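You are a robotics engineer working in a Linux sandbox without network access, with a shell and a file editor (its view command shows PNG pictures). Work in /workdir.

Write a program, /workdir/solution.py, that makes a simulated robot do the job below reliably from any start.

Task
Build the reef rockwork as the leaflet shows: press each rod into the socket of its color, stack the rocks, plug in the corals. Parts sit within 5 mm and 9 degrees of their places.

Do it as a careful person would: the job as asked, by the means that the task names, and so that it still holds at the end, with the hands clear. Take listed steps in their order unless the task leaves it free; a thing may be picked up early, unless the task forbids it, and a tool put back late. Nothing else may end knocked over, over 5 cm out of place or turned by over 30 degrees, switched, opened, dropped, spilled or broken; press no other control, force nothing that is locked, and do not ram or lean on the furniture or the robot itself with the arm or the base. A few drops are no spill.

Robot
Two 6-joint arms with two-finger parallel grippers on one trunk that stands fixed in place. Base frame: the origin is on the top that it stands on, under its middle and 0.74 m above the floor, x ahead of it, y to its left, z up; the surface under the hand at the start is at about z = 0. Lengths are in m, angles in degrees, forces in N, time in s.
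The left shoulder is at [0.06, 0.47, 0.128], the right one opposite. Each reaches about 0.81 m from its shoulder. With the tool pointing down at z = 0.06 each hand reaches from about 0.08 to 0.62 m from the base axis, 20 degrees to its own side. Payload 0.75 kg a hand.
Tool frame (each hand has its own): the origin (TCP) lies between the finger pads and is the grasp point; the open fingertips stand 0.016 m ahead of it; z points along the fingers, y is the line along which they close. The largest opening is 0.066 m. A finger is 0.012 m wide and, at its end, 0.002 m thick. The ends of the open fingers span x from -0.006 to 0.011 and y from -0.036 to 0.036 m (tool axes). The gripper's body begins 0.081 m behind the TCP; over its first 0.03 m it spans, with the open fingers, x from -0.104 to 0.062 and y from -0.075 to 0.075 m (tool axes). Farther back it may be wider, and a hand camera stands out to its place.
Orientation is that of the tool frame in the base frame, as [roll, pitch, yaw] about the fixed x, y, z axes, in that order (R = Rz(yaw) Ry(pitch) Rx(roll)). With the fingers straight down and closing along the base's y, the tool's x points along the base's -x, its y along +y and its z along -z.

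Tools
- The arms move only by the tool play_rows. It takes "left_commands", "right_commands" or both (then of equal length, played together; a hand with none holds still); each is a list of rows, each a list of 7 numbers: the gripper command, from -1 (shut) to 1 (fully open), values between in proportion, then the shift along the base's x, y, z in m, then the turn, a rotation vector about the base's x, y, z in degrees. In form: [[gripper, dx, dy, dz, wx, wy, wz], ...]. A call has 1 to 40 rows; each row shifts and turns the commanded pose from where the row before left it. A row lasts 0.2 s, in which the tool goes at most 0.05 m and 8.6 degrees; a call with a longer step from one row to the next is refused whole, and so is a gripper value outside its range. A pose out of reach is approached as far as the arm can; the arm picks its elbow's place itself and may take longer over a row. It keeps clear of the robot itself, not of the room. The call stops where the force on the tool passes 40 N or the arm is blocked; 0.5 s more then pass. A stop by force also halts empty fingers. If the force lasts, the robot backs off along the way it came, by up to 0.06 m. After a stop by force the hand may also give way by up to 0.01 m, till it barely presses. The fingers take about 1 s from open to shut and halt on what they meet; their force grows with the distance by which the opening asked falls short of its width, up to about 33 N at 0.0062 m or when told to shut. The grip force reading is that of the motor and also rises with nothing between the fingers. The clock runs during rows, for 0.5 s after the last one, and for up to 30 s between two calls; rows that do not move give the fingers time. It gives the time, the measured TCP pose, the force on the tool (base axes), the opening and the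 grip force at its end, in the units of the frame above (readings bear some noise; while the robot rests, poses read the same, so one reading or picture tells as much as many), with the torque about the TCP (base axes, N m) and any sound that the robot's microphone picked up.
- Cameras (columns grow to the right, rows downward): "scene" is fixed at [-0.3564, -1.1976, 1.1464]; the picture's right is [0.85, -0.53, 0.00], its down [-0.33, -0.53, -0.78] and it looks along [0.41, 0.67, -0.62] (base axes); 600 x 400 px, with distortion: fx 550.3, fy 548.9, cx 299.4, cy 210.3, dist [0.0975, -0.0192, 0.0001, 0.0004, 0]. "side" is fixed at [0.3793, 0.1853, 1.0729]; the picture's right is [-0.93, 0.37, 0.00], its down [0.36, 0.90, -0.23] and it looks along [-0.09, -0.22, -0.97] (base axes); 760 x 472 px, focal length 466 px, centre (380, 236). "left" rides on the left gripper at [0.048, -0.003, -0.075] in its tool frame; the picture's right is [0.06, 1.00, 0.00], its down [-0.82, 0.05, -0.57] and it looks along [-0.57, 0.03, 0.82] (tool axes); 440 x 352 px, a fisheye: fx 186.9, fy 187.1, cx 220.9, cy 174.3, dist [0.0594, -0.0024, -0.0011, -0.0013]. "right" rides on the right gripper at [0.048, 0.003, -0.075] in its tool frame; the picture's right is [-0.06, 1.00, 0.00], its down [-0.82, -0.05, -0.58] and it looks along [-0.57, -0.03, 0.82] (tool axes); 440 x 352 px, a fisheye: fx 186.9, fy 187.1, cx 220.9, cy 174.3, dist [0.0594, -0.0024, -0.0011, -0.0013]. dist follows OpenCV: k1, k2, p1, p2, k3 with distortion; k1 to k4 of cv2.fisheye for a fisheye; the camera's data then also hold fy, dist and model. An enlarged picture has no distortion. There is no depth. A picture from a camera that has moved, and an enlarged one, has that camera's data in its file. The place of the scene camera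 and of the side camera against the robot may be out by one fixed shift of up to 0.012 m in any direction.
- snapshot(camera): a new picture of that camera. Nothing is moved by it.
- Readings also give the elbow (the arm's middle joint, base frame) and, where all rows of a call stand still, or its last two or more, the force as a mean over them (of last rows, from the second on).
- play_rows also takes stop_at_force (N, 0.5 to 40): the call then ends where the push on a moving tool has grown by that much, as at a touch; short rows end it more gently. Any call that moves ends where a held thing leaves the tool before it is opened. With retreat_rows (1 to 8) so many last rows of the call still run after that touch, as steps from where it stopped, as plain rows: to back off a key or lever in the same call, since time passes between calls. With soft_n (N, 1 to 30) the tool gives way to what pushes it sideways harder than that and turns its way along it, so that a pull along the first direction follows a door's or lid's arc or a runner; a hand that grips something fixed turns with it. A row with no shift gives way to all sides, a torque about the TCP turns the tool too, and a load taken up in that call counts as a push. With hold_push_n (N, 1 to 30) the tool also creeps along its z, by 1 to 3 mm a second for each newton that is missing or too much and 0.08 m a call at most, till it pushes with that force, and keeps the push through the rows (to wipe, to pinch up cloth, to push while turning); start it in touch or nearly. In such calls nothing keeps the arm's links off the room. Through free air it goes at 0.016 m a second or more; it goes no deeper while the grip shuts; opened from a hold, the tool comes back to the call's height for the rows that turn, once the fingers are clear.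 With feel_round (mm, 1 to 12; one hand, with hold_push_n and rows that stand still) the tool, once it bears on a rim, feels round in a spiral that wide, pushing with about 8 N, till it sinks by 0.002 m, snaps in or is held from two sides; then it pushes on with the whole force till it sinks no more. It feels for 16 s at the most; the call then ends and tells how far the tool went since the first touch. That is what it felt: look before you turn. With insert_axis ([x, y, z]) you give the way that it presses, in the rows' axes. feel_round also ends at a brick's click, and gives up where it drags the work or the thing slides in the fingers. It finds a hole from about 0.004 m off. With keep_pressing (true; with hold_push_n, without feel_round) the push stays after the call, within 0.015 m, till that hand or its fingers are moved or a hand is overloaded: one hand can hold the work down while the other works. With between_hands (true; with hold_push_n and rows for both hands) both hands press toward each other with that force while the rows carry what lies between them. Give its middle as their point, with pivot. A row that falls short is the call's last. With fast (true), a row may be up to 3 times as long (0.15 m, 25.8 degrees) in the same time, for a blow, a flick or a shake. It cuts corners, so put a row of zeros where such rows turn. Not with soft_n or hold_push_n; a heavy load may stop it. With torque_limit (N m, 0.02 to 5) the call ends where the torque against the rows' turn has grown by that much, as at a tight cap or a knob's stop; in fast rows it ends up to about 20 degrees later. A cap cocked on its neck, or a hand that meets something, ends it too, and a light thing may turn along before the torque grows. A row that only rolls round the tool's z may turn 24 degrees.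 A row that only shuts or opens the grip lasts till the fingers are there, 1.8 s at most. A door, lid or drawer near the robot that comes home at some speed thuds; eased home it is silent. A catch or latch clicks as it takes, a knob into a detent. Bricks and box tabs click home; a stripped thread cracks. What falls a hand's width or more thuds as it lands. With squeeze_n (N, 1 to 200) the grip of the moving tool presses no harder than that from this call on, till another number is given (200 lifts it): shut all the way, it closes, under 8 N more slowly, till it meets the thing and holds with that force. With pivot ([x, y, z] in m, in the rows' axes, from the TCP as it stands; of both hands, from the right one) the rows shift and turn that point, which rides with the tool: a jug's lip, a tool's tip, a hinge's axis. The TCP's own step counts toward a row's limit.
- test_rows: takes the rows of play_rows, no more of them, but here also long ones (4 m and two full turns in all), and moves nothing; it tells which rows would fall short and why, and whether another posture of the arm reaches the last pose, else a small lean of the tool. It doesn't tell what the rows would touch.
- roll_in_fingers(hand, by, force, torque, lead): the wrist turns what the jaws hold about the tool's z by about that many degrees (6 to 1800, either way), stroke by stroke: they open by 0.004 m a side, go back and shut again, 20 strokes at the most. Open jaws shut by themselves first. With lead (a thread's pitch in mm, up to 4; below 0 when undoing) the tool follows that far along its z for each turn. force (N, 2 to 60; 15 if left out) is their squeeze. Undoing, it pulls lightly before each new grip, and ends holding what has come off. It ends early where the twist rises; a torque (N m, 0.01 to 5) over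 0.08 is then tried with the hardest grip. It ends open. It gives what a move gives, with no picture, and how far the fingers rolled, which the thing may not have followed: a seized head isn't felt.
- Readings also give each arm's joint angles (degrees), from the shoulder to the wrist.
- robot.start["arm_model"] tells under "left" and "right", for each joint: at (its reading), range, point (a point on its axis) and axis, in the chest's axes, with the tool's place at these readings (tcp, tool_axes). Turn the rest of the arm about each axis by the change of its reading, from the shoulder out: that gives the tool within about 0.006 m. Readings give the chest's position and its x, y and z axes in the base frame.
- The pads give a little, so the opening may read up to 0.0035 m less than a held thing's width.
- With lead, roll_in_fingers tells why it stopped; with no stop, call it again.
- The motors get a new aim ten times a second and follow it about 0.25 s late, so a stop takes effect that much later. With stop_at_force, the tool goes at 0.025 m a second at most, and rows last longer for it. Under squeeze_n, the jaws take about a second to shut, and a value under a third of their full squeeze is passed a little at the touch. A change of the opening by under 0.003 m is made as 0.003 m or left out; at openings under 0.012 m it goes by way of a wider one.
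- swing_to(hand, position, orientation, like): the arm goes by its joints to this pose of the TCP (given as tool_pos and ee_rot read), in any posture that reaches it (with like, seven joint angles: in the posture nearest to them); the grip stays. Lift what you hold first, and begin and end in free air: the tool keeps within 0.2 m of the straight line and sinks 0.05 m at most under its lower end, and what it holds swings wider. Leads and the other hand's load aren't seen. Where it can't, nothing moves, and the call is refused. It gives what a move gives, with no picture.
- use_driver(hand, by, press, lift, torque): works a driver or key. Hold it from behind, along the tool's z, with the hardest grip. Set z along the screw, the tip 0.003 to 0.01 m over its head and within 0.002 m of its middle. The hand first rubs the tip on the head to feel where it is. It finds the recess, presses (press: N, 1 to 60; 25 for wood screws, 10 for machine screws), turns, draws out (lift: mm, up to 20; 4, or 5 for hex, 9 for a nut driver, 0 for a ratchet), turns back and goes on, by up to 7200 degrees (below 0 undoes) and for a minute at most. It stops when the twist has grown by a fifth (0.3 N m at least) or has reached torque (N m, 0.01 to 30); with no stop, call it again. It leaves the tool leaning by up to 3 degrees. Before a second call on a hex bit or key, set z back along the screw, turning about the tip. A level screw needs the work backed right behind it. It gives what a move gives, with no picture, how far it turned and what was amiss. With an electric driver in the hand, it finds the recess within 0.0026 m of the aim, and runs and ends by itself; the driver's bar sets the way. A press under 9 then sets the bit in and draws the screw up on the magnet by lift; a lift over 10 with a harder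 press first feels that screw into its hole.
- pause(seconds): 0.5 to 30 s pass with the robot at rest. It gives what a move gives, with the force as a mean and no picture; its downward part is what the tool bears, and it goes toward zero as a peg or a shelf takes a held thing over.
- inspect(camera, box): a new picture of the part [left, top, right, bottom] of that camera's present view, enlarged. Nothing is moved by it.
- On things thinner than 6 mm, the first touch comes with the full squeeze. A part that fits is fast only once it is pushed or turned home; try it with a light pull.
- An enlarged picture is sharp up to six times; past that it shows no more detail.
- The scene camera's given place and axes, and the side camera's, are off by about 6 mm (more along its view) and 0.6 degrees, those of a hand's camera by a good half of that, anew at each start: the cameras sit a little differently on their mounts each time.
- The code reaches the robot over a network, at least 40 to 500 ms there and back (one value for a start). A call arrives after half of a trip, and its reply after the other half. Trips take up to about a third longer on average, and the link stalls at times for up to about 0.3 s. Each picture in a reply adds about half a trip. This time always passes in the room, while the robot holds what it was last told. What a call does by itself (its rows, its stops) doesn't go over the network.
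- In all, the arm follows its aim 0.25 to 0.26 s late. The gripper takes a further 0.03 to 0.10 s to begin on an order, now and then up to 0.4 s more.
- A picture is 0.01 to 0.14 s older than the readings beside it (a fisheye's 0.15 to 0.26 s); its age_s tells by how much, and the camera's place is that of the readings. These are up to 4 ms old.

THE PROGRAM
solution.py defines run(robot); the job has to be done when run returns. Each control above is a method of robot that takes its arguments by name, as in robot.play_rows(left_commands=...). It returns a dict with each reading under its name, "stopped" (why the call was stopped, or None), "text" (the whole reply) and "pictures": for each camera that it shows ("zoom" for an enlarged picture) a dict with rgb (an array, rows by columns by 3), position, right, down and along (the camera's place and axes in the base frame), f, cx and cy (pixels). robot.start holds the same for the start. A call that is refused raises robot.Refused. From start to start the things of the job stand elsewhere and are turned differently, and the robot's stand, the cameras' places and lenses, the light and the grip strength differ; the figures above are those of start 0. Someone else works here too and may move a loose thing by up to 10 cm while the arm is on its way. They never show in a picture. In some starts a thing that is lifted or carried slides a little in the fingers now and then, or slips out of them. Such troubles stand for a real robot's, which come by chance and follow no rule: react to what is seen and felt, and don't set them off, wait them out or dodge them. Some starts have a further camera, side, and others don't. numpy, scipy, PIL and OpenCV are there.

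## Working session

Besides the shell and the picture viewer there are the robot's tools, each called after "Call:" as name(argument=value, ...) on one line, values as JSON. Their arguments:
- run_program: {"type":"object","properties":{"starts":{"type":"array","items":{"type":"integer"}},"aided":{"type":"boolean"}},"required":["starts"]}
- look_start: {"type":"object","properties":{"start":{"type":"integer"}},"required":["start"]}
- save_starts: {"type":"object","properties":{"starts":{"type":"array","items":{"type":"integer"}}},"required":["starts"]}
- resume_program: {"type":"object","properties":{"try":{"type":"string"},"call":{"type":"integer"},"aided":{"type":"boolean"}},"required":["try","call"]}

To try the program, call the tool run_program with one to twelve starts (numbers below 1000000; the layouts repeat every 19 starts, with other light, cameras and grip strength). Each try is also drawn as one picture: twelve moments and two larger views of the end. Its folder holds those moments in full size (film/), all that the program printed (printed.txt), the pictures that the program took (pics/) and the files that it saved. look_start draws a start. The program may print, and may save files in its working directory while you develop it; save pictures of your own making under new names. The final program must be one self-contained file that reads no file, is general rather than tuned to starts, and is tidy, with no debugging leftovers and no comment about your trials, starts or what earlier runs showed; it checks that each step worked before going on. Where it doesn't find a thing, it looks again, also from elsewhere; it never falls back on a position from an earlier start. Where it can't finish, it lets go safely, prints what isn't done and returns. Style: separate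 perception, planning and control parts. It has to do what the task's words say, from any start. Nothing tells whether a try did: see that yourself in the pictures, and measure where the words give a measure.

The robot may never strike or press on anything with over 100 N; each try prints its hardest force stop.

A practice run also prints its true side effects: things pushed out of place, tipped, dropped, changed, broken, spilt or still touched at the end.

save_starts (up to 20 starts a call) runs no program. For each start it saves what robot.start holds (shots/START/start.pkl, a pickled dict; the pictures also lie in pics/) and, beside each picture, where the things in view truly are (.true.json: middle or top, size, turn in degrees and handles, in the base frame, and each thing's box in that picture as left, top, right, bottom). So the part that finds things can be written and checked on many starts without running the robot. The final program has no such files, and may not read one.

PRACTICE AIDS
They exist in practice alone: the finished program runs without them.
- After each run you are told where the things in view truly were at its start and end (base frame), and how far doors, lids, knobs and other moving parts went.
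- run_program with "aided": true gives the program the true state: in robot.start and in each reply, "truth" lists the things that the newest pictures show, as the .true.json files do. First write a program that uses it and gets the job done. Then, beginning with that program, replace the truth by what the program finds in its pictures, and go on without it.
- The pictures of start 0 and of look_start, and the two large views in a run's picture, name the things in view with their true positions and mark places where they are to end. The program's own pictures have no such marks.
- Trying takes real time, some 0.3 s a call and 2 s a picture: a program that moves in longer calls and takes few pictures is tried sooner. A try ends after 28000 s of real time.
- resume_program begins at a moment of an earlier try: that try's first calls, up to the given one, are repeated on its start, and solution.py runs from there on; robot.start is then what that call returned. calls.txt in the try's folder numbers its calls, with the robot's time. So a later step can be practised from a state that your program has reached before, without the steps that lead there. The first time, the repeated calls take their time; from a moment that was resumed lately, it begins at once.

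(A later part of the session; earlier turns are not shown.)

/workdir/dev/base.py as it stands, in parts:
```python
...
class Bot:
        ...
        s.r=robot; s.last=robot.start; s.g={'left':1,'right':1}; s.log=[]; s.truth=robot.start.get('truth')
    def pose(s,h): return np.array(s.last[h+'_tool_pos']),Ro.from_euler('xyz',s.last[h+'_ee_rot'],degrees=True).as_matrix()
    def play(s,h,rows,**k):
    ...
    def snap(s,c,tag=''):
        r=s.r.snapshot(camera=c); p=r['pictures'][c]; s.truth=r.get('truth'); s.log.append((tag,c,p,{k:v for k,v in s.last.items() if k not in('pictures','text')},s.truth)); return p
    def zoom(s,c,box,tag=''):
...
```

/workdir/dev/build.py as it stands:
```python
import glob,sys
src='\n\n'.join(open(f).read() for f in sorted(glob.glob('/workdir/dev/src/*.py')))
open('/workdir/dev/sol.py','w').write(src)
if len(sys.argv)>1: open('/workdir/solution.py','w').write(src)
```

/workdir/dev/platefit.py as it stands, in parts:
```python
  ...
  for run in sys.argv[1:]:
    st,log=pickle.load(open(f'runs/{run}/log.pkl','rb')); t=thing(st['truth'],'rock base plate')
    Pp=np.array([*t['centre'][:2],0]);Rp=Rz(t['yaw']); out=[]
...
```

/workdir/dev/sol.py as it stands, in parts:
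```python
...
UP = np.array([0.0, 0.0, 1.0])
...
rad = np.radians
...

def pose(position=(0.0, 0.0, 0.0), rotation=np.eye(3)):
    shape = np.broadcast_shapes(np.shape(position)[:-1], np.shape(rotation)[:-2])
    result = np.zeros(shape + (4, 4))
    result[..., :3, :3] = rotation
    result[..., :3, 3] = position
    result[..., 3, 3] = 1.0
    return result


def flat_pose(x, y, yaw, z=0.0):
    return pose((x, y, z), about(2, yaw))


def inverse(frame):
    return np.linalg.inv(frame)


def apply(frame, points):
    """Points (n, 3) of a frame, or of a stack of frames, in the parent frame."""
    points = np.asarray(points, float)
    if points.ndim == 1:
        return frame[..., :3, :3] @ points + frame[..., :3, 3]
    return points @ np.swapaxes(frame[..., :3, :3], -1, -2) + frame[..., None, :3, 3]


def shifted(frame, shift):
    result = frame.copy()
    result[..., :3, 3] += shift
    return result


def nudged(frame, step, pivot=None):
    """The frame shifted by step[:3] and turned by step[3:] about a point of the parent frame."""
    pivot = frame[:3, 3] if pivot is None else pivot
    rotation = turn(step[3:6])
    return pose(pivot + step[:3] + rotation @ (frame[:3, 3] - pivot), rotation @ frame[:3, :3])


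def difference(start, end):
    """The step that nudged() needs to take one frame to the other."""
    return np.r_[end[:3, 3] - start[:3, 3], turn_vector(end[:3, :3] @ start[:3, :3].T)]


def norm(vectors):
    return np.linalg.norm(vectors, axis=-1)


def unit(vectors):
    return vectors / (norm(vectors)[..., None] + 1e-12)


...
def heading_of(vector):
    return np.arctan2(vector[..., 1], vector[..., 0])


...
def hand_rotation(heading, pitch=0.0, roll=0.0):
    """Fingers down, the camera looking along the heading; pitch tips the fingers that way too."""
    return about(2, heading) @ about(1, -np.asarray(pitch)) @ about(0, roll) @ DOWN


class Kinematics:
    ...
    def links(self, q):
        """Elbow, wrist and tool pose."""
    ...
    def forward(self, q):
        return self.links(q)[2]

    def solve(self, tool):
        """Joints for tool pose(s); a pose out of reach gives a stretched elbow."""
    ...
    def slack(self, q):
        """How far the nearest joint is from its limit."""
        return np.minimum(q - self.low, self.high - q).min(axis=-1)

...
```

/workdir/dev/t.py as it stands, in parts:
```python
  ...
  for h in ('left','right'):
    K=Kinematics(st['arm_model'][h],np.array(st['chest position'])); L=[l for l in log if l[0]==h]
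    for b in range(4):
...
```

```bash
cd /workdir/dev; cat > src/25_camera.py <<'E'
class Lens:
    """Maps between camera-frame directions and pixels (the first pixel's middle is 0.5, 0.5)."""

    def __init__(self, picture):
        self.focal = np.array([picture["f"], picture.get("fy", picture["f"])], float)
        self.centre = np.array([picture["cx"], picture["cy"]], float)
        self.size = np.array(picture["rgb"].shape[1::-1])
        self.fisheye = picture.get("model") == "fisheye"
        self.angles = np.linspace(0.0, 1.75, 400)
        if self.fisheye:
            terms = self.angles[:, None] ** np.array([2, 4, 6, 8])
            self.radii = self.angles * (1 + terms @ np.array(picture["dist"][:4]))

    def project(self, points):
        if not self.fisheye:
            return points[..., :2] / np.maximum(points[..., 2:], 1e-3) * self.focal + self.centre
        radius = np.interp(np.arctan2(norm(points[..., :2]), points[..., 2]), self.angles, self.radii)
        return unit(points[..., :2]) * radius[..., None] * self.focal + self.centre

    def rays(self, pixels):
        flat = (np.asarray(pixels, float) - self.centre) / self.focal
        angle = np.interp(norm(flat), self.radii, self.angles) if self.fisheye else np.arctan(norm(flat))
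        return np.concatenate([unit(flat) * np.sin(angle)[..., None], np.cos(angle)[..., None]], axis=-1)

    def shows(self, pixels, margin=0.0):
        return np.all((pixels > margin) & (pixels < self.size - margin), axis=-1)


def camera_of(picture):
    """The camera's pose as the robot reports it."""
    left, _, right = np.linalg.svd(np.c_[picture["right"], picture["down"], picture["along"]])
    return pose(picture["position"], left @ right)


def tool_of(reply, side):
    """The tool's pose as the robot reports it."""
    return pose(reply[side + "_tool_pos"],
                Rotation.from_euler("xyz", reply[side + "_ee_rot"], degrees=True).as_matrix())


class ArmModel(Kinematics):
    """An arm's kinematics with its hand camera and the corrections found by calibration."""

    def __init__(self, start, side):
        super().__init__(start["arm_model"][side], np.array(start["chest position"]))
        self.side = side
        self.outward = np.sign(self.shoulder[1])
        self.lens = Lens(start["pictures"][side])
        self.given_mount = inverse(tool_of(start, side)) @ camera_of(start["pictures"][side])
        self.errors = np.zeros(12)  # six joint offsets, then the camera's shift and turn
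        self.cast = np.zeros(3)     # log gains that undo the camera's colour cast

    @property
    def offsets(self):
        return self.errors[:6]

    def mount(self, errors=None):
        return nudged(self.given_mount, (self.errors if errors is None else errors)[6:])

    def camera(self, motors, errors=None):
        """True camera pose(s) for the motors' readings."""
        errors = self.errors if errors is None else errors
        return self.forward(motors + errors[:6]) @ self.mount(errors)


def finger_spheres(gap):
    """Spheres (x, y, z, radius) in the tool frame that fill both wedge-shaped fingers."""
    spheres = []
    for z in (0.0135, 0.007, -0.001, -0.011, -0.023, -0.038, -0.056):
        back = (0.016 - z) / 0.085
        radius = np.clip(0.001 + 0.015 * back, 0.002, 0.011)
        for x in np.linspace(-0.003 - 0.033 * back + radius, 0.008 + 0.018 * back - radius, 3):
            spheres += [(x, side * (gap / 2 + 0.003 * back + radius), z, radius) for side in (-1, 1)]
    return np.array(spheres)


def box_spheres(low, high, radius=0.009):
    """Spheres that cover the surface of a box."""
    low, high = np.add(low, radius / 2), np.subtract(high, radius / 2)
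    axes = [np.linspace(a, b, int((b - a) / 0.028) + 2) for a, b in zip(low, high)]
    grid = np.array(list(itertools.product(*axes)))
    shell = grid[(np.isclose(grid, low) | np.isclose(grid, high)).any(axis=1)]
    return np.c_[shell, np.full(len(shell), radius)]


PALM_SPHERES = np.vstack([
    box_spheres((-0.034, -0.076, -0.112), (0.026, 0.076, -0.069)),    # the fingers' rail
    box_spheres((0.036, -0.010, -0.099), (0.062, 0.010, -0.077)),     # the fisheye camera
    box_spheres((-0.125, -0.028, -0.140), (-0.068, 0.028, -0.085)),   # the camera housing opposite
    [(0.0, 0.0, z, 0.042) for z in (-0.13, -0.16, -0.2)]])            # the wrist
E
cat > src/50_space.py <<'E'
# =============================================================================
# Planning: free space and paths
# =============================================================================

@dataclass
class Block:
    """An obstacle: a box of the given half sizes, grown by a radius."""
    frame: np.ndarray
    half: tuple
    radius: float = 0.0

    def distance(self, points):
        excess = np.abs((points - self.frame[:3, 3]) @ self.frame[:3, :3]) - self.half
        return norm(np.maximum(excess, 0.0)) + np.minimum(excess.max(axis=-1), 0.0) - self.radius


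def capsule(start, end, radius):
    start, end = np.asarray(start, float), np.asarray(end, float)
    rotation = Rotation.align_vectors([end - start], [UP])[0].as_matrix()
    return Block(pose((start + end) / 2, rotation), (0.0, 0.0, norm(end - start) / 2), radius)


def arm_blocks(model, q):
    """An arm as an obstacle to the other one."""
    elbow, wrist, tool = model.links(q)
    return [capsule(model.shoulder, elbow, 0.055), capsule(elbow, wrist, 0.055),
            Block(tool @ pose((-0.03, 0.0, -0.1)), (0.095, 0.076, 0.116), 0.01)]


def trunk_blocks(models):
    """The mast and the arms' pedestals."""
    blocks = [capsule((0, 0, -0.05), (0, 0, 0.03), 0.056), capsule((0, 0, 0.06), (-0.18, 0, 0.6), 0.036)]
    for model in models:
        foot = model.shoulder * (1, 1, 0)
        blocks += [capsule(foot, foot + 0.05 * UP, 0.066), capsule(foot, model.shoulder, 0.052)]
    return blocks


class Space:
    """Tells how far one arm, with what it carries, stays from the obstacles."""

    def __init__(self, model, blocks, gap=FULL_GAP, load=None, touched=()):
        self.model, self.blocks, self.touched = model, list(blocks), list(touched)
        self.tips = finger_spheres(gap)
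        self.load = np.zeros((0, 4)) if load is None else load

    def clearance(self, q):
        """Clearance for joint vectors (n, 6).

        Fingers and load may come close to things; the hand's body and the arm need more room,
        also from the blocks in `touched`, which the fingers and the load are meant to meet.
        """
        elbow, wrist, tool = self.model.links(np.atleast_2d(q))
        near = np.vstack([self.tips, self.load])
        near_points, near_radii = apply(tool, near[:, :3]), near[:, 3]
        steps = np.linspace(0.0, 1.0, 8)[:, None]
        forearm = elbow[:, None] * steps + wrist[:, None] * (1 - steps)
        palm = apply(tool, PALM_SPHERES[:, :3])
        far_points = np.concatenate([palm, forearm], axis=1)
        far_radii = np.r_[PALM_SPHERES[:, 3], np.full(8, 0.04)] + 0.005
        gaps = [(far_points[..., 2] - far_radii).min(axis=1),
                (near_points[:, :len(self.tips), 2] - self.tips[:, 3]).min(axis=1) + 0.01]
        for block in self.blocks:
            gaps.append((block.distance(near_points) - near_radii).min(axis=1))
        for block in self.blocks + self.touched:
            gaps.append((block.distance(far_points) - far_radii).min(axis=1))
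        # The hand against the arm's own upper arm, whose lower part stands behind the line to the elbow.
        along = (elbow - self.model.shoulder)[:, None]
        offset = palm - self.model.shoulder
        share = np.clip((offset * along).sum(axis=-1) / self.model.upper ** 2, 0.0, 1.0)
        gaps.append((norm(offset - share[..., None] * along) - PALM_SPHERES[:, 3] - 0.022).min(axis=1))
        return np.min(gaps, axis=0)

    def admits(self, tools, room=0.004):
        """Joints for tool poses (n, 4, 4), and their clearance (-1 where out of reach or too tight)."""
        q = self.model.solve(tools)
        clear = np.full(len(q), -1.0)
        reached = self.model.slack(q) > 0
        if reached.any():
            clear[reached] = self.clearance(q[reached])
        return q, np.where(clear >= room, clear, -1.0)

    def raised(self, q, height):
        """The posture with the tool higher by so much, drawn in where the arm needs that."""
        tool = shifted(self.model.forward(q), height * UP)
        inward = -np.array([np.cos(q[0]), np.sin(q[0]), 0.0])
        pulls = np.array([0.0, 0.01, 0.02, 0.04, 0.06, 0.09, -0.03, -0.06, 0.13, 0.18])
        options = self.model.solve(pose(tool[:3, 3] + np.outer(pulls, inward), tool[:3, :3]))
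        usable = (self.model.slack(options) > -rad(2)) & (np.abs(options - q).max(axis=1) < 1.5)
        return options[np.argmax(usable)] if usable.any() else q

    def path(self, start, goal, room=0.02):
        """Joint waypoints from start to goal that keep clear, or None."""
        ends = self.clearance([start, goal])
        end_points = self.model.forward(np.array([start, goal]))[:, :3, 3]
        neutral = self.model.solve(pose(self.model.shoulder + (0.3, 0.0, 0.15), hand_rotation(0.0)))

        def climb(q, height):
            lift = height - self.model.forward(q)[2, 3]
            return [self.raised(q, part * lift) for part in (0.0, 1 / 3, 2 / 3, 1.0)] if lift > 0 else [q]

        def routes():
            for height in np.arange(end_points[:, 2].min(), 0.36, 0.03):
                yield climb(start, height) + climb(goal, height)[::-1]
            for height, share in itertools.product((0.2, 0.3), (0.5, 0.0, 1.0)):
                first, last = climb(start, height), climb(goal, height)[::-1]
                drawn_in = [np.r_[q[0], neutral[1:5], start[5] * (1 - share) + goal[5] * share]
                            for q in (start, goal)]
                yield first + drawn_in + last

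        for wanted in (room, room / 3):
            for route in routes():
                samples = self.sampled(route)
                points = self.model.forward(samples)[:, :3, 3]
                # Near a tight end the path only has to be about as clear as that end.
                needed = np.minimum(wanted, np.min(
                    [end - 0.002 + 0.15 * np.maximum(norm(points - point) - 0.04, 0.0)
                     for end, point in zip(ends, end_points)], axis=0))
                if np.all(self.clearance(samples) >= needed):
                    return route
        return None

    def sampled(self, route):
        pieces = [route[0][None]]
        for a, b in zip(route, route[1:]):
            count = int(np.abs(b - a) @ (0.6, 0.6, 0.5, 0.2, 0.2, 0.1) / 0.02) + 1
            pieces.append(np.linspace(a, b, count + 1)[1:])
        return np.vstack(pieces)
E
cat > src/70_arm.py <<'E'
# =============================================================================
# Control: one arm
# =============================================================================

class Trouble(Exception):
    """A step did not go as planned."""


class Arm:
    """Moves one arm in the calibrated frame and makes up for its joints' friction."""

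    def __init__(self, robot, side):
        self.robot, self.side = robot, side
        self.model = ArmModel(robot.start, side)
        self.opening = FULL_GAP
        self.command = tool_of(robot.start, side)
        self.sag = np.zeros(6)  # command minus reading, without the friction's share
        self._read(robot.start)

    def _read(self, reply):
        self.reply = reply
        self.motors = self.model.solve(tool_of(reply, self.side))
        self.gap = reply[self.side + "_finger_gap"]

    @property
    def joints(self):
        return self.motors + self.model.offsets

    @property
    def tool(self):
        return self.model.forward(self.joints)

    @property
    def friction(self):
        """By how much each joint trails its command."""
        stretch = norm(self.model.links(self.motors)[1][:2] - self.model.shoulder[:2])
        return rad([0.27, 0.2 + 0.7 * stretch, 0.41, 0.12, 0.1, 0.22])

    def _play(self, commands, still, **options):
        """Sends commanded poses as rows; tells why the robot stopped, if it did."""
        grip = float(np.clip(2 * self.opening / FULL_GAP - 1, -1.0, 1.0))
        commands = list(commands) + [commands[-1]] * still
        for first in range(0, len(commands), 40):
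            rows = []
            for command in commands[first:first + 40]:
                step = difference(self.command, command)
                rows.append([grip, *step[:3].tolist(), *np.degrees(step[3:]).tolist()])
                self.command = command
            self._read(self.robot.play_rows(**{self.side + "_commands": rows}, **options))
            if self.reply["stopped"]:
                self.command = tool_of(self.reply, self.side)
                return self.reply["stopped"]
        return None

    def follow(self, route, step=0.03, free=True, still=1, **options):
        """Passes through joint waypoints; `free` says that nothing is touched on the way."""
        friction, before = self.friction, self.motors
        lag = np.clip(self.model.solve(self.command) - before - self.sag, -friction, friction)
        aims, last = [self.model.solve(self.command)], before
        for waypoint in np.asarray(route) - self.model.offsets:
            lag = np.where(np.abs(waypoint - last) > rad(0.03), np.sign(waypoint - last) * friction, lag)
            aim, last = waypoint + self.sag + lag, waypoint
            for count in itertools.count(1):
                piece = np.linspace(aims[-1], aim, count + 1)
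                tools = self.model.forward(piece)
                steps = np.array([difference(a, b) for a, b in zip(tools, tools[1:])])
                if norm(steps[:, :3]).max() <= step and norm(steps[:, 3:]).max() <= rad(7.5):
                    break
            aims += list(piece[1:])
        stopped = self._play(self.model.forward(np.array(aims[1:])), still, **options)
        if free and stopped:
            raise Trouble(f"the {self.side} arm was stopped: {stopped}")
        if free:
            total = self.model.solve(self.command) - self.motors
            moved = np.abs(self.motors - before) > rad(0.12)
            self.sag = total - np.where(moved, lag, np.clip(total - self.sag, -friction, friction))
        return stopped

    def line(self, target, step=0.02, **options):
        """Moves the tool straight to a pose."""
        start = self.tool
        whole = difference(start, target)
        count = int(max(norm(whole[:3]) / step, norm(whole[3:]) / rad(6))) + 1
        route = self.model.solve(np.array([nudged(start, whole * k / count) for k in range(1, count + 1)]))
        if np.abs(np.diff(np.vstack([self.joints, route]), axis=0)).max() > rad(45):
            raise Trouble(f"the {self.side} arm cannot go straight there")
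        return self.follow(route, step=step + 0.012, **options)

    def settle(self, target, point=np.zeros(3), within=0.0005, tries=4, **options):
        """Goes to a pose and corrects until a point of the tool frame is where it should be."""
        for _ in range(tries):
            self.line(target, **options)
            if norm(apply(self.tool, point) - apply(target, point)) < within:
                break

    def set_fingers(self, opening, **options):
        self.opening = opening
        self._play([self.command], 1, **options)

    def look(self):
        return View(self.robot.snapshot(camera=self.side)["pictures"][self.side], self.model, self.gap)

    def look_at(self, points, margin=6.0):
        """An enlarged picture of the region that holds these points."""
        lens = self.model.lens
        pixels = lens.project(apply(inverse(self.model.camera(self.motors)), points))
        pixels = np.clip(pixels, 0, lens.size)
        middle = (pixels.min(axis=0) + pixels.max(axis=0)) / 2
        half = np.clip(np.ptp(pixels, axis=0).max() / 2 + margin, 30, 150)
        middle = np.clip(middle, half, lens.size - half)
        box = [int(v) for v in np.r_[middle - half, middle + half]]
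        return View(self.robot.inspect(camera=self.side, box=box)["pictures"]["zoom"], self.model, self.gap)
E
cat > src/10_kit.py <<'E'
FULL_GAP = 0.066
PLATE_SIZE = (0.31, 0.12, 0.018)
SOCKET_X = {"orange": -0.095, "yellow": 0.015, "green": 0.105}
SOCKETS = np.array([(x, 0.0, PLATE_SIZE[2]) for x in SOCKET_X.values()])
E
cat > src/30_view.py <<'E'
class View:
    """A hand camera's picture together with the arm's posture."""

    def __init__(self, picture, model, gap):
        self.rgb, self.lens, self.model, self.gap = picture["rgb"], Lens(picture), model, gap
        self.motors = model.solve(camera_of(picture) @ inverse(model.given_mount))
E
python3 build.py; cat > ../solution.py <<'E'
import sys,pickle; sys.path.insert(0,'/workdir/dev')
from sol import *
def run(robot):
    st=robot.start; rng=np.random.default_rng(0); views=[]
    arms=[Arm(robot,s) for s in ('left','right')]; T={t['name']:t for t in st['truth']}
    def space(a):
        o=arms[1-arms.index(a)]
        return Space(a.model,trunk_blocks([b.model for b in arms])+arm_blocks(o.model,o.joints)+[Block(pose((.3,0,0)),(1,1,.115)),Block(pose((.75,0,0)),(.3,1,.2))])
    def polar(a,hd,r,z,pitch=0): 
        hd=rad(hd)*a.model.outward
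        return a.model.solve(pose(a.model.shoulder*(1,1,0)+(r*np.cos(hd),r*np.sin(hd),z),hand_rotation(hd,rad(pitch))))
    def go(a,q):
        r=space(a).path(a.joints,q)
        if r is None: print('no path'); return False
        a.follow(r[1:]); return True
    for a in arms: go(a,polar(a,10,.26,.3,-12))
    t=T['rock base plate']; P=flat_pose(*t['centre'][:2],rad(t['yaw'])); S=apply(P,SOCKETS)
    for a in arms:
        for hd,r,z,p in ((10,.26,.3,-12),(10,.3,.3,25),(-35,.33,.3,25),(-35,.26,.3,-12),(-78,.27,.3,-12),(-70,.36,.3,22)):
            if go(a,polar(a,hd,r,z,p)): views.append(('survey',a.look()))
        m=a.model; N=1500
        base=heading_of(P[:3,3]-m.shoulder)
        R=hand_rotation(base+rng.uniform(-2,2,N),rng.uniform(-.4,.9,N),rng.uniform(-.35,.35,N))
        mt=m.mount(); aim=mt[:3,3]+np.outer(rng.uniform(.19,.36,N),mt[:3,:3]@m.lens.rays(m.lens.centre+(0,-75)))
        tools=pose(S.mean(0)-np.einsum('nij,nj->ni',R,aim),R); q,cl=space(a).admits(tools,.025)
        px=m.lens.project(apply(inverse(tools@mt),S)); ok=(cl>0)&np.all((px[...,1]>30)&((px[...,1]<120)|(abs(px[...,0]-220)<35)),1)&(m.slack(q)>rad(6))
        q=q[ok]; print(len(q)); q=q[:12]; q=q[np.argsort(q[:,5])]
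        for k in q:
            if go(a,k):
                tgt=m.forward(k); e=[norm(a.tool[:3,3]-tgt[:3,3])]
                if len(views)%3==0:
                    for i in range(3): a.line(tgt); e.append(norm(a.tool[:3,3]-tgt[:3,3]))
                    for i in range(3): tgt=shifted(tgt,(0,0,-.005)); a.line(tgt); e.append(norm(a.tool[:3,3]-tgt[:3,3]))
                    print(np.round(np.array(e)*1e3,1))
                views.append(('cal',a.look_at(S,25)))
        go(a,polar(a,10,.26,.3,-12))
    pickle.dump((st,views),open('log.pkl','wb'))
E
```

```text
(no output)
```

Call:
run_program(starts=[19,271,334], aided=true)

```text
start 19: the program ran to its end; ended at 151 s after 124 calls; force stops 0; side effects: none; picture: runs/011_start19/film.png
truly, at the start (base frame, m): rock base plate middle [0.242, -0.013, 0.009], turned 70.0 degrees; white rock middle [0.56, -0.303, 0.021], turned 79.0 degrees; beige rock middle [0.15, -0.32, 0.021], turned -23.0 degrees; purple rock middle [0.444, -0.369, 0.025], turned -147.0 degrees; pink rock middle [0.074, 0.281, 0.016], turned 34.0 degrees; grey rock middle [0.416, 0.276, 0.018], turned 1.0 degrees; long arch rock middle [0.427, 0.103, 0.015], turned -96.0 degrees; teal staghorn coral middle [0.428, -0.235, 0.028], turned 28.0 degrees; orange polyp coral middle [0.407, -0.14, 0.019], turned -71.0 degrees; green brain coral middle [0.241, -0.299, 0.013], turned -75.0 degrees; orange rod middle [0.267, 0.337, 0.06], turned -95.0 degrees; yellow rod middle [0.262, 0.282, 0.044], turned -95.0 degrees; green rod middle [0.272, 0.391, 0.051], turned -95.0 degrees; frag holder middle [0.311, -0.286, 0.014], turned -93.0 degrees; leaflet middle [0.582, 0.063, 0.133], turned -88.0 degrees; rod holder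 middle [0.267, 0.337, 0.014], turned -95.0 degrees
truly, at the end (base frame, m): rock base plate middle [0.242, -0.013, 0.009], turned 70.0 degrees; white rock middle [0.56, -0.303, 0.021], turned 79.0 degrees; beige rock middle [0.15, -0.32, 0.021], turned -23.0 degrees; purple rock middle [0.444, -0.369, 0.025], turned -147.0 degrees; pink rock middle [0.074, 0.281, 0.016], turned 34.0 degrees; grey rock middle [0.416, 0.276, 0.018], turned 1.0 degrees; long arch rock middle [0.427, 0.103, 0.015], turned -96.0 degrees; teal staghorn coral middle [0.428, -0.235, 0.028], turned 28.0 degrees; orange polyp coral middle [0.407, -0.14, 0.019], turned -71.0 degrees; green brain coral middle [0.241, -0.299, 0.013], turned -75.0 degrees; orange rod middle [0.267, 0.337, 0.06], turned -95.0 degrees; yellow rod middle [0.262, 0.282, 0.044], turned -95.0 degrees; green rod middle [0.272, 0.391, 0.051], turned -95.0 degrees; rod holder middle [0.267, 0.337, 0.014], turned -95.0 degrees; frag holder middle [0.311, -0.286, 0.014], turned -93.0 degrees
273
[4.2 1.5 0.6 0.9 0.9 2.4 2.4]
[4.7 0.4 0.6 1.  1.2 0.6 0.7]
[3.5 2.1 1.5 1.  1.5 1.5 0.9]
[4.  0.6 1.  1.8 0.6 0.6 0.8]
350
[3.4 2.  1.7 0.8 1.6 1.7 2.4]
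[3.1 1.  1.7 2.3 1.5 0.4 2.1]
[1.5 0.8 0.9 0.4 1.6 0.8 0.7]
[2.  1.  1.1 1.2 1.7 1.8 1.5]

start 271: the program ran to its end; ended at 157 s after 124 calls; force stops 0; side effects: none; picture: runs/011_start271/film.png
truly, at the start (base frame, m): rock base plate middle [0.213, -0.027, 0.009], turned -91.0 degrees; white rock middle [0.368, -0.082, 0.021], turned -93.0 degrees; beige rock middle [0.22, -0.381, 0.021], turned 165.0 degrees; purple rock middle [0.14, -0.268, 0.025], turned 147.0 degrees; pink rock middle [0.384, 0.028, 0.016], turned -118.0 degrees; grey rock middle [0.503, 0.323, 0.018], turned 112.0 degrees; long arch rock middle [0.295, 0.248, 0.015], turned -85.0 degrees; teal staghorn coral middle [0.197, -0.453, 0.028], turned -63.0 degrees; orange polyp coral middle [0.402, -0.206, 0.019], turned -136.0 degrees; green brain coral middle [0.116, -0.176, 0.022], turned -97.0 degrees; orange rod middle [0.097, 0.265, 0.06], turned -111.0 degrees; yellow rod middle [0.077, 0.213, 0.044], turned -111.0 degrees; green rod middle [0.117, 0.316, 0.051], turned -111.0 degrees; frag holder middle [0.339, -0.295, 0.014], turned -99.0 degrees; leaflet middle [0.57, -0.073, 0.133], turned -91.0 degrees; rod holder middle [0.097, 0.265, 0.014], turned -111.0 degrees
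truly, at the end (base frame, m): rock base plate middle [0.213, -0.027, 0.009], turned -91.0 degrees; white rock middle [0.368, -0.082, 0.021], turned -93.0 degrees; beige rock middle [0.22, -0.381, 0.021], turned 165.0 degrees; purple rock middle [0.14, -0.268, 0.025], turned 147.0 degrees; pink rock middle [0.384, 0.028, 0.016], turned -118.0 degrees; grey rock middle [0.503, 0.323, 0.018], turned 112.0 degrees; long arch rock middle [0.295, 0.248, 0.015], turned -85.0 degrees; teal staghorn coral middle [0.197, -0.453, 0.028], turned -63.0 degrees; orange polyp coral middle [0.402, -0.206, 0.019], turned -136.0 degrees; green brain coral middle [0.116, -0.176, 0.022], turned -97.0 degrees; orange rod middle [0.097, 0.265, 0.06], turned -111.0 degrees; yellow rod middle [0.077, 0.213, 0.044], turned -111.0 degrees; green rod middle [0.117, 0.316, 0.051], turned -111.0 degrees; frag holder middle [0.339, -0.295, 0.014], turned -99.0 degrees; rod holder middle [0.097, 0.265, 0.014], turned -111.0 degrees
262
[3.5 1.  0.3 1.3 1.5 1.  1.5]
[5.3 0.7 1.3 1.7 2.7 0.8 1.3]
[3.6 4.3 3.1 5.7 3.9 0.8 0.2]
[1.8 1.8 1.1 1.7 1.4 0.7 0.8]
374
[3.2 2.3 0.5 0.2 1.2 2.1 1.2]
[5.5 1.8 1.6 1.1 1.  1.6 1.1]
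[2.6 1.9 0.9 1.1 1.4 1.6 1.2]
[3.3 3.1 1.4 2.1 1.  3.2 0.5]

start 334: the program ran to its end; ended at 206 s after 124 calls; force stops 0; side effects: none; picture: runs/011_start334/film.png
truly, at the start (base frame, m): rock base plate middle [0.241, 0.089, 0.009], turned -82.0 degrees; white rock middle [0.407, -0.002, 0.021], turned 14.0 degrees; beige rock middle [0.067, -0.233, 0.021], turned 47.0 degrees; purple rock middle [0.109, -0.132, 0.025], turned 16.0 degrees; pink rock middle [0.378, 0.109, 0.016], turned -59.0 degrees; grey rock middle [0.465, 0.4, 0.018], turned -29.0 degrees; long arch rock middle [0.334, 0.354, 0.015], turned -92.0 degrees; teal staghorn coral middle [0.448, -0.135, 0.028], turned -1.0 degrees; orange polyp coral middle [0.392, -0.249, 0.019], turned -107.0 degrees; green brain coral middle [0.255, -0.418, 0.022], turned -1.0 degrees; orange rod middle [0.201, 0.364, 0.06], turned -104.0 degrees; yellow rod middle [0.188, 0.311, 0.044], turned -104.0 degrees; green rod middle [0.215, 0.418, 0.051], turned -104.0 degrees; rod holder middle [0.201, 0.364, 0.014], turned -104.0 degrees; frag holder middle [0.33, -0.24, 0.014], turned -90.0 degrees; leaflet middle [0.612, 0.093, 0.133], turned -84.0 degrees
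truly, at the end (base frame, m): rock base plate middle [0.241, 0.089, 0.009], turned -82.0 degrees; white rock middle [0.407, -0.002, 0.021], turned 14.0 degrees; beige rock middle [0.067, -0.233, 0.021], turned 47.0 degrees; purple rock middle [0.109, -0.132, 0.025], turned 16.0 degrees; pink rock middle [0.378, 0.109, 0.016], turned -59.0 degrees; grey rock middle [0.465, 0.4, 0.018], turned -29.0 degrees; long arch rock middle [0.334, 0.354, 0.015], turned -92.0 degrees; teal staghorn coral middle [0.448, -0.135, 0.028], turned -1.0 degrees; orange polyp coral middle [0.392, -0.249, 0.019], turned -107.0 degrees; green brain coral middle [0.255, -0.418, 0.022], turned -1.0 degrees; orange rod middle [0.201, 0.364, 0.06], turned -104.0 degrees; yellow rod middle [0.188, 0.311, 0.044], turned -104.0 degrees; green rod middle [0.215, 0.418, 0.051], turned -104.0 degrees; rod holder middle [0.201, 0.364, 0.014], turned -104.0 degrees; frag holder middle [0.33, -0.24, 0.014], turned -90.0 degrees
405
[1.8 3.9 0.5 1.1 0.8 0.7 0.8]
[5.7 2.3 0.9 1.1 0.6 0.7 1.7]
[1.3 0.1 0.8 1.  1.5 1.1 0.7]
[5.1 1.  0.9 1.2 1.6 1.3 0.6]
206
[7.1 4.2 2.8 0.6 1.7 2.2 1.2]
[3.3 2.5 2.1 1.4 2.2 1.9 2.1]
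[3.8 4.5 1.1 4.9 4.4 0.7 0.9]
[3.  1.4 1.9 2.2 1.  1.  3. ]
```

```bash
cd /workdir; ls dev dev/src; cat dev/build.py; cat solution.py; cat dev/lay.txt | head -80
```

```text
dev:
__pycache__
base.py
build.py
fit_007_start10.pkl
fit_007_start12.pkl
kin.py
kin2.py
lay.py
lay.txt
m.png
m2.png
mont.py
platefit.py
sol.py
src
sx.py
t.py
zc.py

dev/src:
00_head.py
10_kit.py
20_geometry.py
25_camera.py
30_view.py
50_space.py
70_arm.py
import glob,sys
src='\n\n'.join(open(f).read() for f in sorted(glob.glob('/workdir/dev/src/*.py')))
open('/workdir/dev/sol.py','w').write(src)
if len(sys.argv)>1: open('/workdir/solution.py','w').write(src)
import sys,pickle; sys.path.insert(0,'/workdir/dev')
from sol import *
def run(robot):
    st=robot.start; rng=np.random.default_rng(0); views=[]
    arms=[Arm(robot,s) for s in ('left','right')]; T={t['name']:t for t in st['truth']}
    def space(a):
        o=arms[1-arms.index(a)]
        return Space(a.model,trunk_blocks([b.model for b in arms])+arm_blocks(o.model,o.joints)+[Block(pose((.3,0,0)),(1,1,.115)),Block(pose((.75,0,0)),(.3,1,.2))])
    def polar(a,hd,r,z,pitch=0): 
        hd=rad(hd)*a.model.outward
        return a.model.solve(pose(a.model.shoulder*(1,1,0)+(r*np.cos(hd),r*np.sin(hd),z),hand_rotation(hd,rad(pitch))))
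    def go(a,q):
        r=space(a).path(a.joints,q)
        if r is None: print('no path'); return False
        a.follow(r[1:]); return True
    for a in arms: go(a,polar(a,10,.26,.3,-12))
    t=T['rock base plate']; P=flat_pose(*t['centre'][:2],rad(t['yaw'])); S=apply(P,SOCKETS)
    for a in arms:
        for hd,r,z,p in ((10,.26,.3,-12),(10,.3,.3,25),(-35,.33,.3,25),(-35,.26,.3,-12),(-78,.27,.3,-12),(-70,.36,.3,22)):
            if go(a,polar(a,hd,r,z,p)): views.append(('survey',a.look()))
        m=a.model; N=1500
        base=heading_of(P[:3,3]-m.shoulder)
        R=hand_rotation(base+rng.uniform(-2,2,N),rng.uniform(-.4,.9,N),rng.uniform(-.35,.35,N))
        mt=m.mount(); aim=mt[:3,3]+np.outer(rng.uniform(.19,.36,N),mt[:3,:3]@m.lens.rays(m.lens.centre+(0,-75)))
        tools=pose(S.mean(0)-np.einsum('nij,nj->ni',R,aim),R); q,cl=space(a).admits(tools,.025)
        px=m.lens.project(apply(inverse(tools@mt),S)); ok=(cl>0)&np.all((px[...,1]>30)&((px[...,1]<120)|(abs(px[...,0]-220)<35)),1)&(m.slack(q)>rad(6))
        q=q[ok]; print(len(q)); q=q[:12]; q=q[np.argsort(q[:,5])]
        for k in q:
            if go(a,k):
                tgt=m.forward(k); e=[norm(a.tool[:3,3]-tgt[:3,3])]
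                if len(views)%3==0:
                    for i in range(3): a.line(tgt); e.append(norm(a.tool[:3,3]-tgt[:3,3]))
                    for i in range(3): tgt=shifted(tgt,(0,0,-.005)); a.line(tgt); e.append(norm(a.tool[:3,3]-tgt[:3,3]))
                    print(np.round(np.array(e)*1e3,1))
                views.append(('cal',a.look_at(S,25)))
        go(a,polar(a,10,.26,.3,-12))
    pickle.dump((st,views),open('log.pkl','wb'))
== 0 ['scene', 'right', 'left', 'side'] [0.3369, 0.1044, 0.2125] [0.3784, -0.2518, 0.214] [0.06, 0.47, 0.0] [0.06, -0.47, 0.0] [-0.0, -0.0001, 0.128]
   beige rock [0.15, -0.32, 0.021] [0.076, 0.056, 0.042] -23.0 0 
   frag holder [0.311, -0.286, 0.014] [0.17, 0.06, 0.028] -93.0 0 
   green brain coral [0.241, -0.299, 0.013] [0.026, 0.026, 0.043] -75.0 102 
   green rod [0.272, 0.391, 0.051] [0.01, 0.01, 0.082] -95.0 0 
   grey rock [0.416, 0.276, 0.018] [0.06, 0.049, 0.036] 1.0 0 
   leaflet [0.582, 0.063, 0.133] [0.42, 0.193, 0.265] -88.0 0 
   long arch rock [0.427, 0.103, 0.015] [0.168, 0.05, 0.03] -96.0 0 
   orange polyp coral [0.407, -0.14, 0.019] [0.026, 0.026, 0.038] -71.0 0 
   orange rod [0.267, 0.337, 0.06] [0.01, 0.01, 0.1] -95.0 0 
   pink rock [0.074, 0.281, 0.016] [0.067, 0.048, 0.032] 34.0 0 
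   purple rock [0.444, -0.369, 0.025] [0.075, 0.053, 0.05] -147.0 0 
   rock base plate [0.242, -0.013, 0.009] [0.31, 0.12, 0.018] 70.0 0 
   rod holder [0.267, 0.337, 0.014] [0.17, 0.06, 0.028] -95.0 0 
   teal staghorn coral [0.428, -0.235, 0.028] [0.026, 0.026, 0.055] 28.0 0 
   white rock [0.56, -0.303, 0.021] [0.089, 0.058, 0.042] 79.0 0 
   yellow rod [0.262, 0.282, 0.044] [0.01, 0.01, 0.068] -95.0 0 
== 1 ['scene', 'right', 'left', 'side'] [0.3338, 0.253, 0.2707] [0.3392, -0.0914, 0.2124] [0.06, 0.47, 0.0] [0.06, -0.47, 0.0] [-0.0002, -0.0001, 0.128]
   beige rock [0.164, -0.341, 0.021] [0.076, 0.056, 0.042] 66.0 0 
   frag holder [0.33, -0.24, 0.014] [0.17, 0.06, 0.028] -90.0 0 
   green brain coral [0.25, -0.415, 0.022] [0.026, 0.026, 0.043] -19.0 0 
   green rod [0.215, 0.399, 0.051] [0.01, 0.01, 0.082] -115.0 0 
   grey rock [0.522, 0.392, 0.018] [0.06, 0.049, 0.036] 96.0 0 
   leaflet [0.586, 0.105, 0.133] [0.42, 0.193, 0.265] -87.0 0 
   long arch rock [0.279, 0.544, 0.015] [0.168, 0.05, 0.03] -14.0 0 
   orange polyp coral [0.11, 0.047, 0.019] [0.026, 0.026, 0.038] -55.0 0 
   orange rod [0.192, 0.35, 0.06] [0.01, 0.01, 0.1] -115.0 0 
   pink rock [0.363, 0.326, 0.016] [0.067, 0.048, 0.032] 30.0 0 
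   purple rock [0.424, -0.259, 0.025] [0.075, 0.053, 0.05] -59.0 0 
   rock base plate [0.321, 0.067, 0.009] [0.31, 0.12, 0.018] -128.0 0 
   rod holder [0.192, 0.35, 0.014] [0.17, 0.06, 0.028] -115.0 0 
   teal staghorn coral [0.259, -0.27, 0.028] [0.026, 0.026, 0.055] 62.0 0 
   white rock [0.078, -0.131, 0.021] [0.089, 0.058, 0.042] -41.0 0 
   yellow rod [0.168, 0.3, 0.044] [0.01, 0.01, 0.068] -115.0 0 
== 2 ['scene', 'right', 'left', 'side'] [0.3494, 0.0419, 0.2104] [0.342, -0.2406, 0.2513] [0.06, 0.47, 0.0] [0.06, -0.47, 0.0] [-0.0001, 0.0001, 0.128]
   beige rock [0.085, -0.332, 0.021] [0.076, 0.056, 0.042] 15.0 0 
   frag holder [0.263, -0.39, 0.014] [0.17, 0.06, 0.028] -69.0 0 
   green brain coral [0.373, -0.069, 0.022] [0.026, 0.026, 0.043] -9.0 0 
   green rod [0.128, 0.255, 0.051] [0.01, 0.01, 0.082] -114.0 0 
   grey rock [0.318, 0.11, 0.018] [0.06, 0.049, 0.036] -129.0 0 
   leaflet [0.514, -0.17, 0.133] [0.42, 0.193, 0.265] -88.0 0 
   long arch rock [0.233, 0.162, 0.015] [0.168, 0.05, 0.03] -90.0 0 
   orange polyp coral [0.198, -0.32, 0.014] [0.026, 0.026, 0.038] 49.0 99 
   orange rod [0.106, 0.204, 0.06] [0.01, 0.01, 0.1] -114.0 0 
   pink rock [0.438, 0.255, 0.016] [0.067, 0.048, 0.032] -69.0 0 
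   purple rock [0.374, -0.478, 0.025] [0.075, 0.053, 0.05] -82.0 0 
   rock base plate [0.21, -0.106, 0.009] [0.31, 0.12, 0.018] -94.0 0 
   rod holder [0.106, 0.204, 0.014] [0.17, 0.06, 0.028] -114.0 0 
   teal staghorn coral [0.208, -0.572, 0.028] [0.026, 0.026, 0.055] -154.0 0 
   white rock [0.012, -0.143, 0.021] [0.089, 0.058, 0.042] -85.0 0 
   yellow rod [0.083, 0.154, 0.044] [0.01, 0.01, 0.068] -114.0 0 
== 3 ['scene', 'right', 'left', 'side'] [0.3316, 0.1237, 0.2668] [0.2945, -0.197, 0.3074] [0.06, 0.47, 0.0] [0.06, -0.47, 0.0] [0.0001, -0.0001, 0.1282]
   beige rock [0.228, -0.32, 0.021] [0.076, 0.056, 0.042] 162.0 0 
   frag holder [0.33, -0.34, 0.014] [0.17, 0.06, 0.028] -90.0 0 
   green brain coral [0.416, -0.387, 0.022] [0.026, 0.026, 0.043] -71.0 0 
   green rod [0.138, 0.301, 0.051] [0.01, 0.01, 0.082] -58.0 0 
   grey rock [0.413, 0.232, 0.018] [0.06, 0.049, 0.036] -30.0 0 
   leaflet [0.598, -0.069, 0.133] [0.42, 0.193, 0.265] -90.0 0 
   long arch rock [0.298, 0.269, 0.015] [0.168, 0.05, 0.03] 95.0 0 
   orange polyp coral [0.109, -0.286, 0.019] [0.026, 0.026, 0.038] 85.0 0 
   orange rod [0.166, 0.254, 0.06] [0.01, 0.01, 0.1] -58.0 0 
   pink rock [0.29, -0.094, 0.016] [0.067, 0.048, 0.032] -88.0 0 
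   purple rock [0.21, -0.501, 0.025] [0.075, 0.053, 0.05] -96.0 0 
   rock base plate [0.266, 0.046, 0.009] [0.31, 0.12, 0.018] -11.0 0 
   rod holder [0.166, 0.254, 0.014] [0.17, 0.06, 0.028] -58.0 0 
   teal staghorn coral [0.409, -0.231, 0.028] [0.026, 0.026, 0.055] 33.0 0 
   white rock [0.317, -0.203, 0.021] [0.089, 0.058, 0.042] 168.0 0 
   yellow rod [0.195, 0.207, 0.044] [0.01, 0.01, 0.068] -58.0 0 
== 4 ['scene', 'right', 'left', 'side'] [0.3278, 0.1315, 0.2377] [0.3663, -0.1992, 0.2129] [0.06, 0.47, 0.0] [0.06, -0.47, 0.0] [0.0, 0.0, 0.1279]
   beige rock [0.235, -0.346, 0.021] [0.076, 0.056, 0.042] 14.0 0 
   frag holder [0.342, -0.376, 0.014] [0.17, 0.06, 0.028] -97.0 0 
   green brain coral [0.452, -0.263, 0.022] [0.026, 0.026, 0.043] -173.0 0 
   green rod [0.087, 0.248, 0.051] [0.01, 0.01, 0.082] -104.0 0 
   grey rock [0.494, 0.24, 0.018] [0.06, 0.049, 0.036] 8.0 0 
   leaflet [0.608, -0.16, 0.133] [0.42, 0.193, 0.265] -85.0 0 
   long arch rock [0.298, 0.338, 0.015] [0.168, 0.05, 0.03] 92.0 0 
   orange polyp coral [0.149, -0.17, 0.019] [0.026, 0.026, 0.038] -2.0 0 
   orange rod [0.074, 0.195, 0.06] [0.01, 0.01, 0.1] -104.0 0 
   pink rock [0.383, 0.012, 0.016] [0.067, 0.048, 0.032] 136.0 0 
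   purple rock [0.245, -0.462, 0.025] [0.075, 0.053, 0.05] -95.0 0 
```

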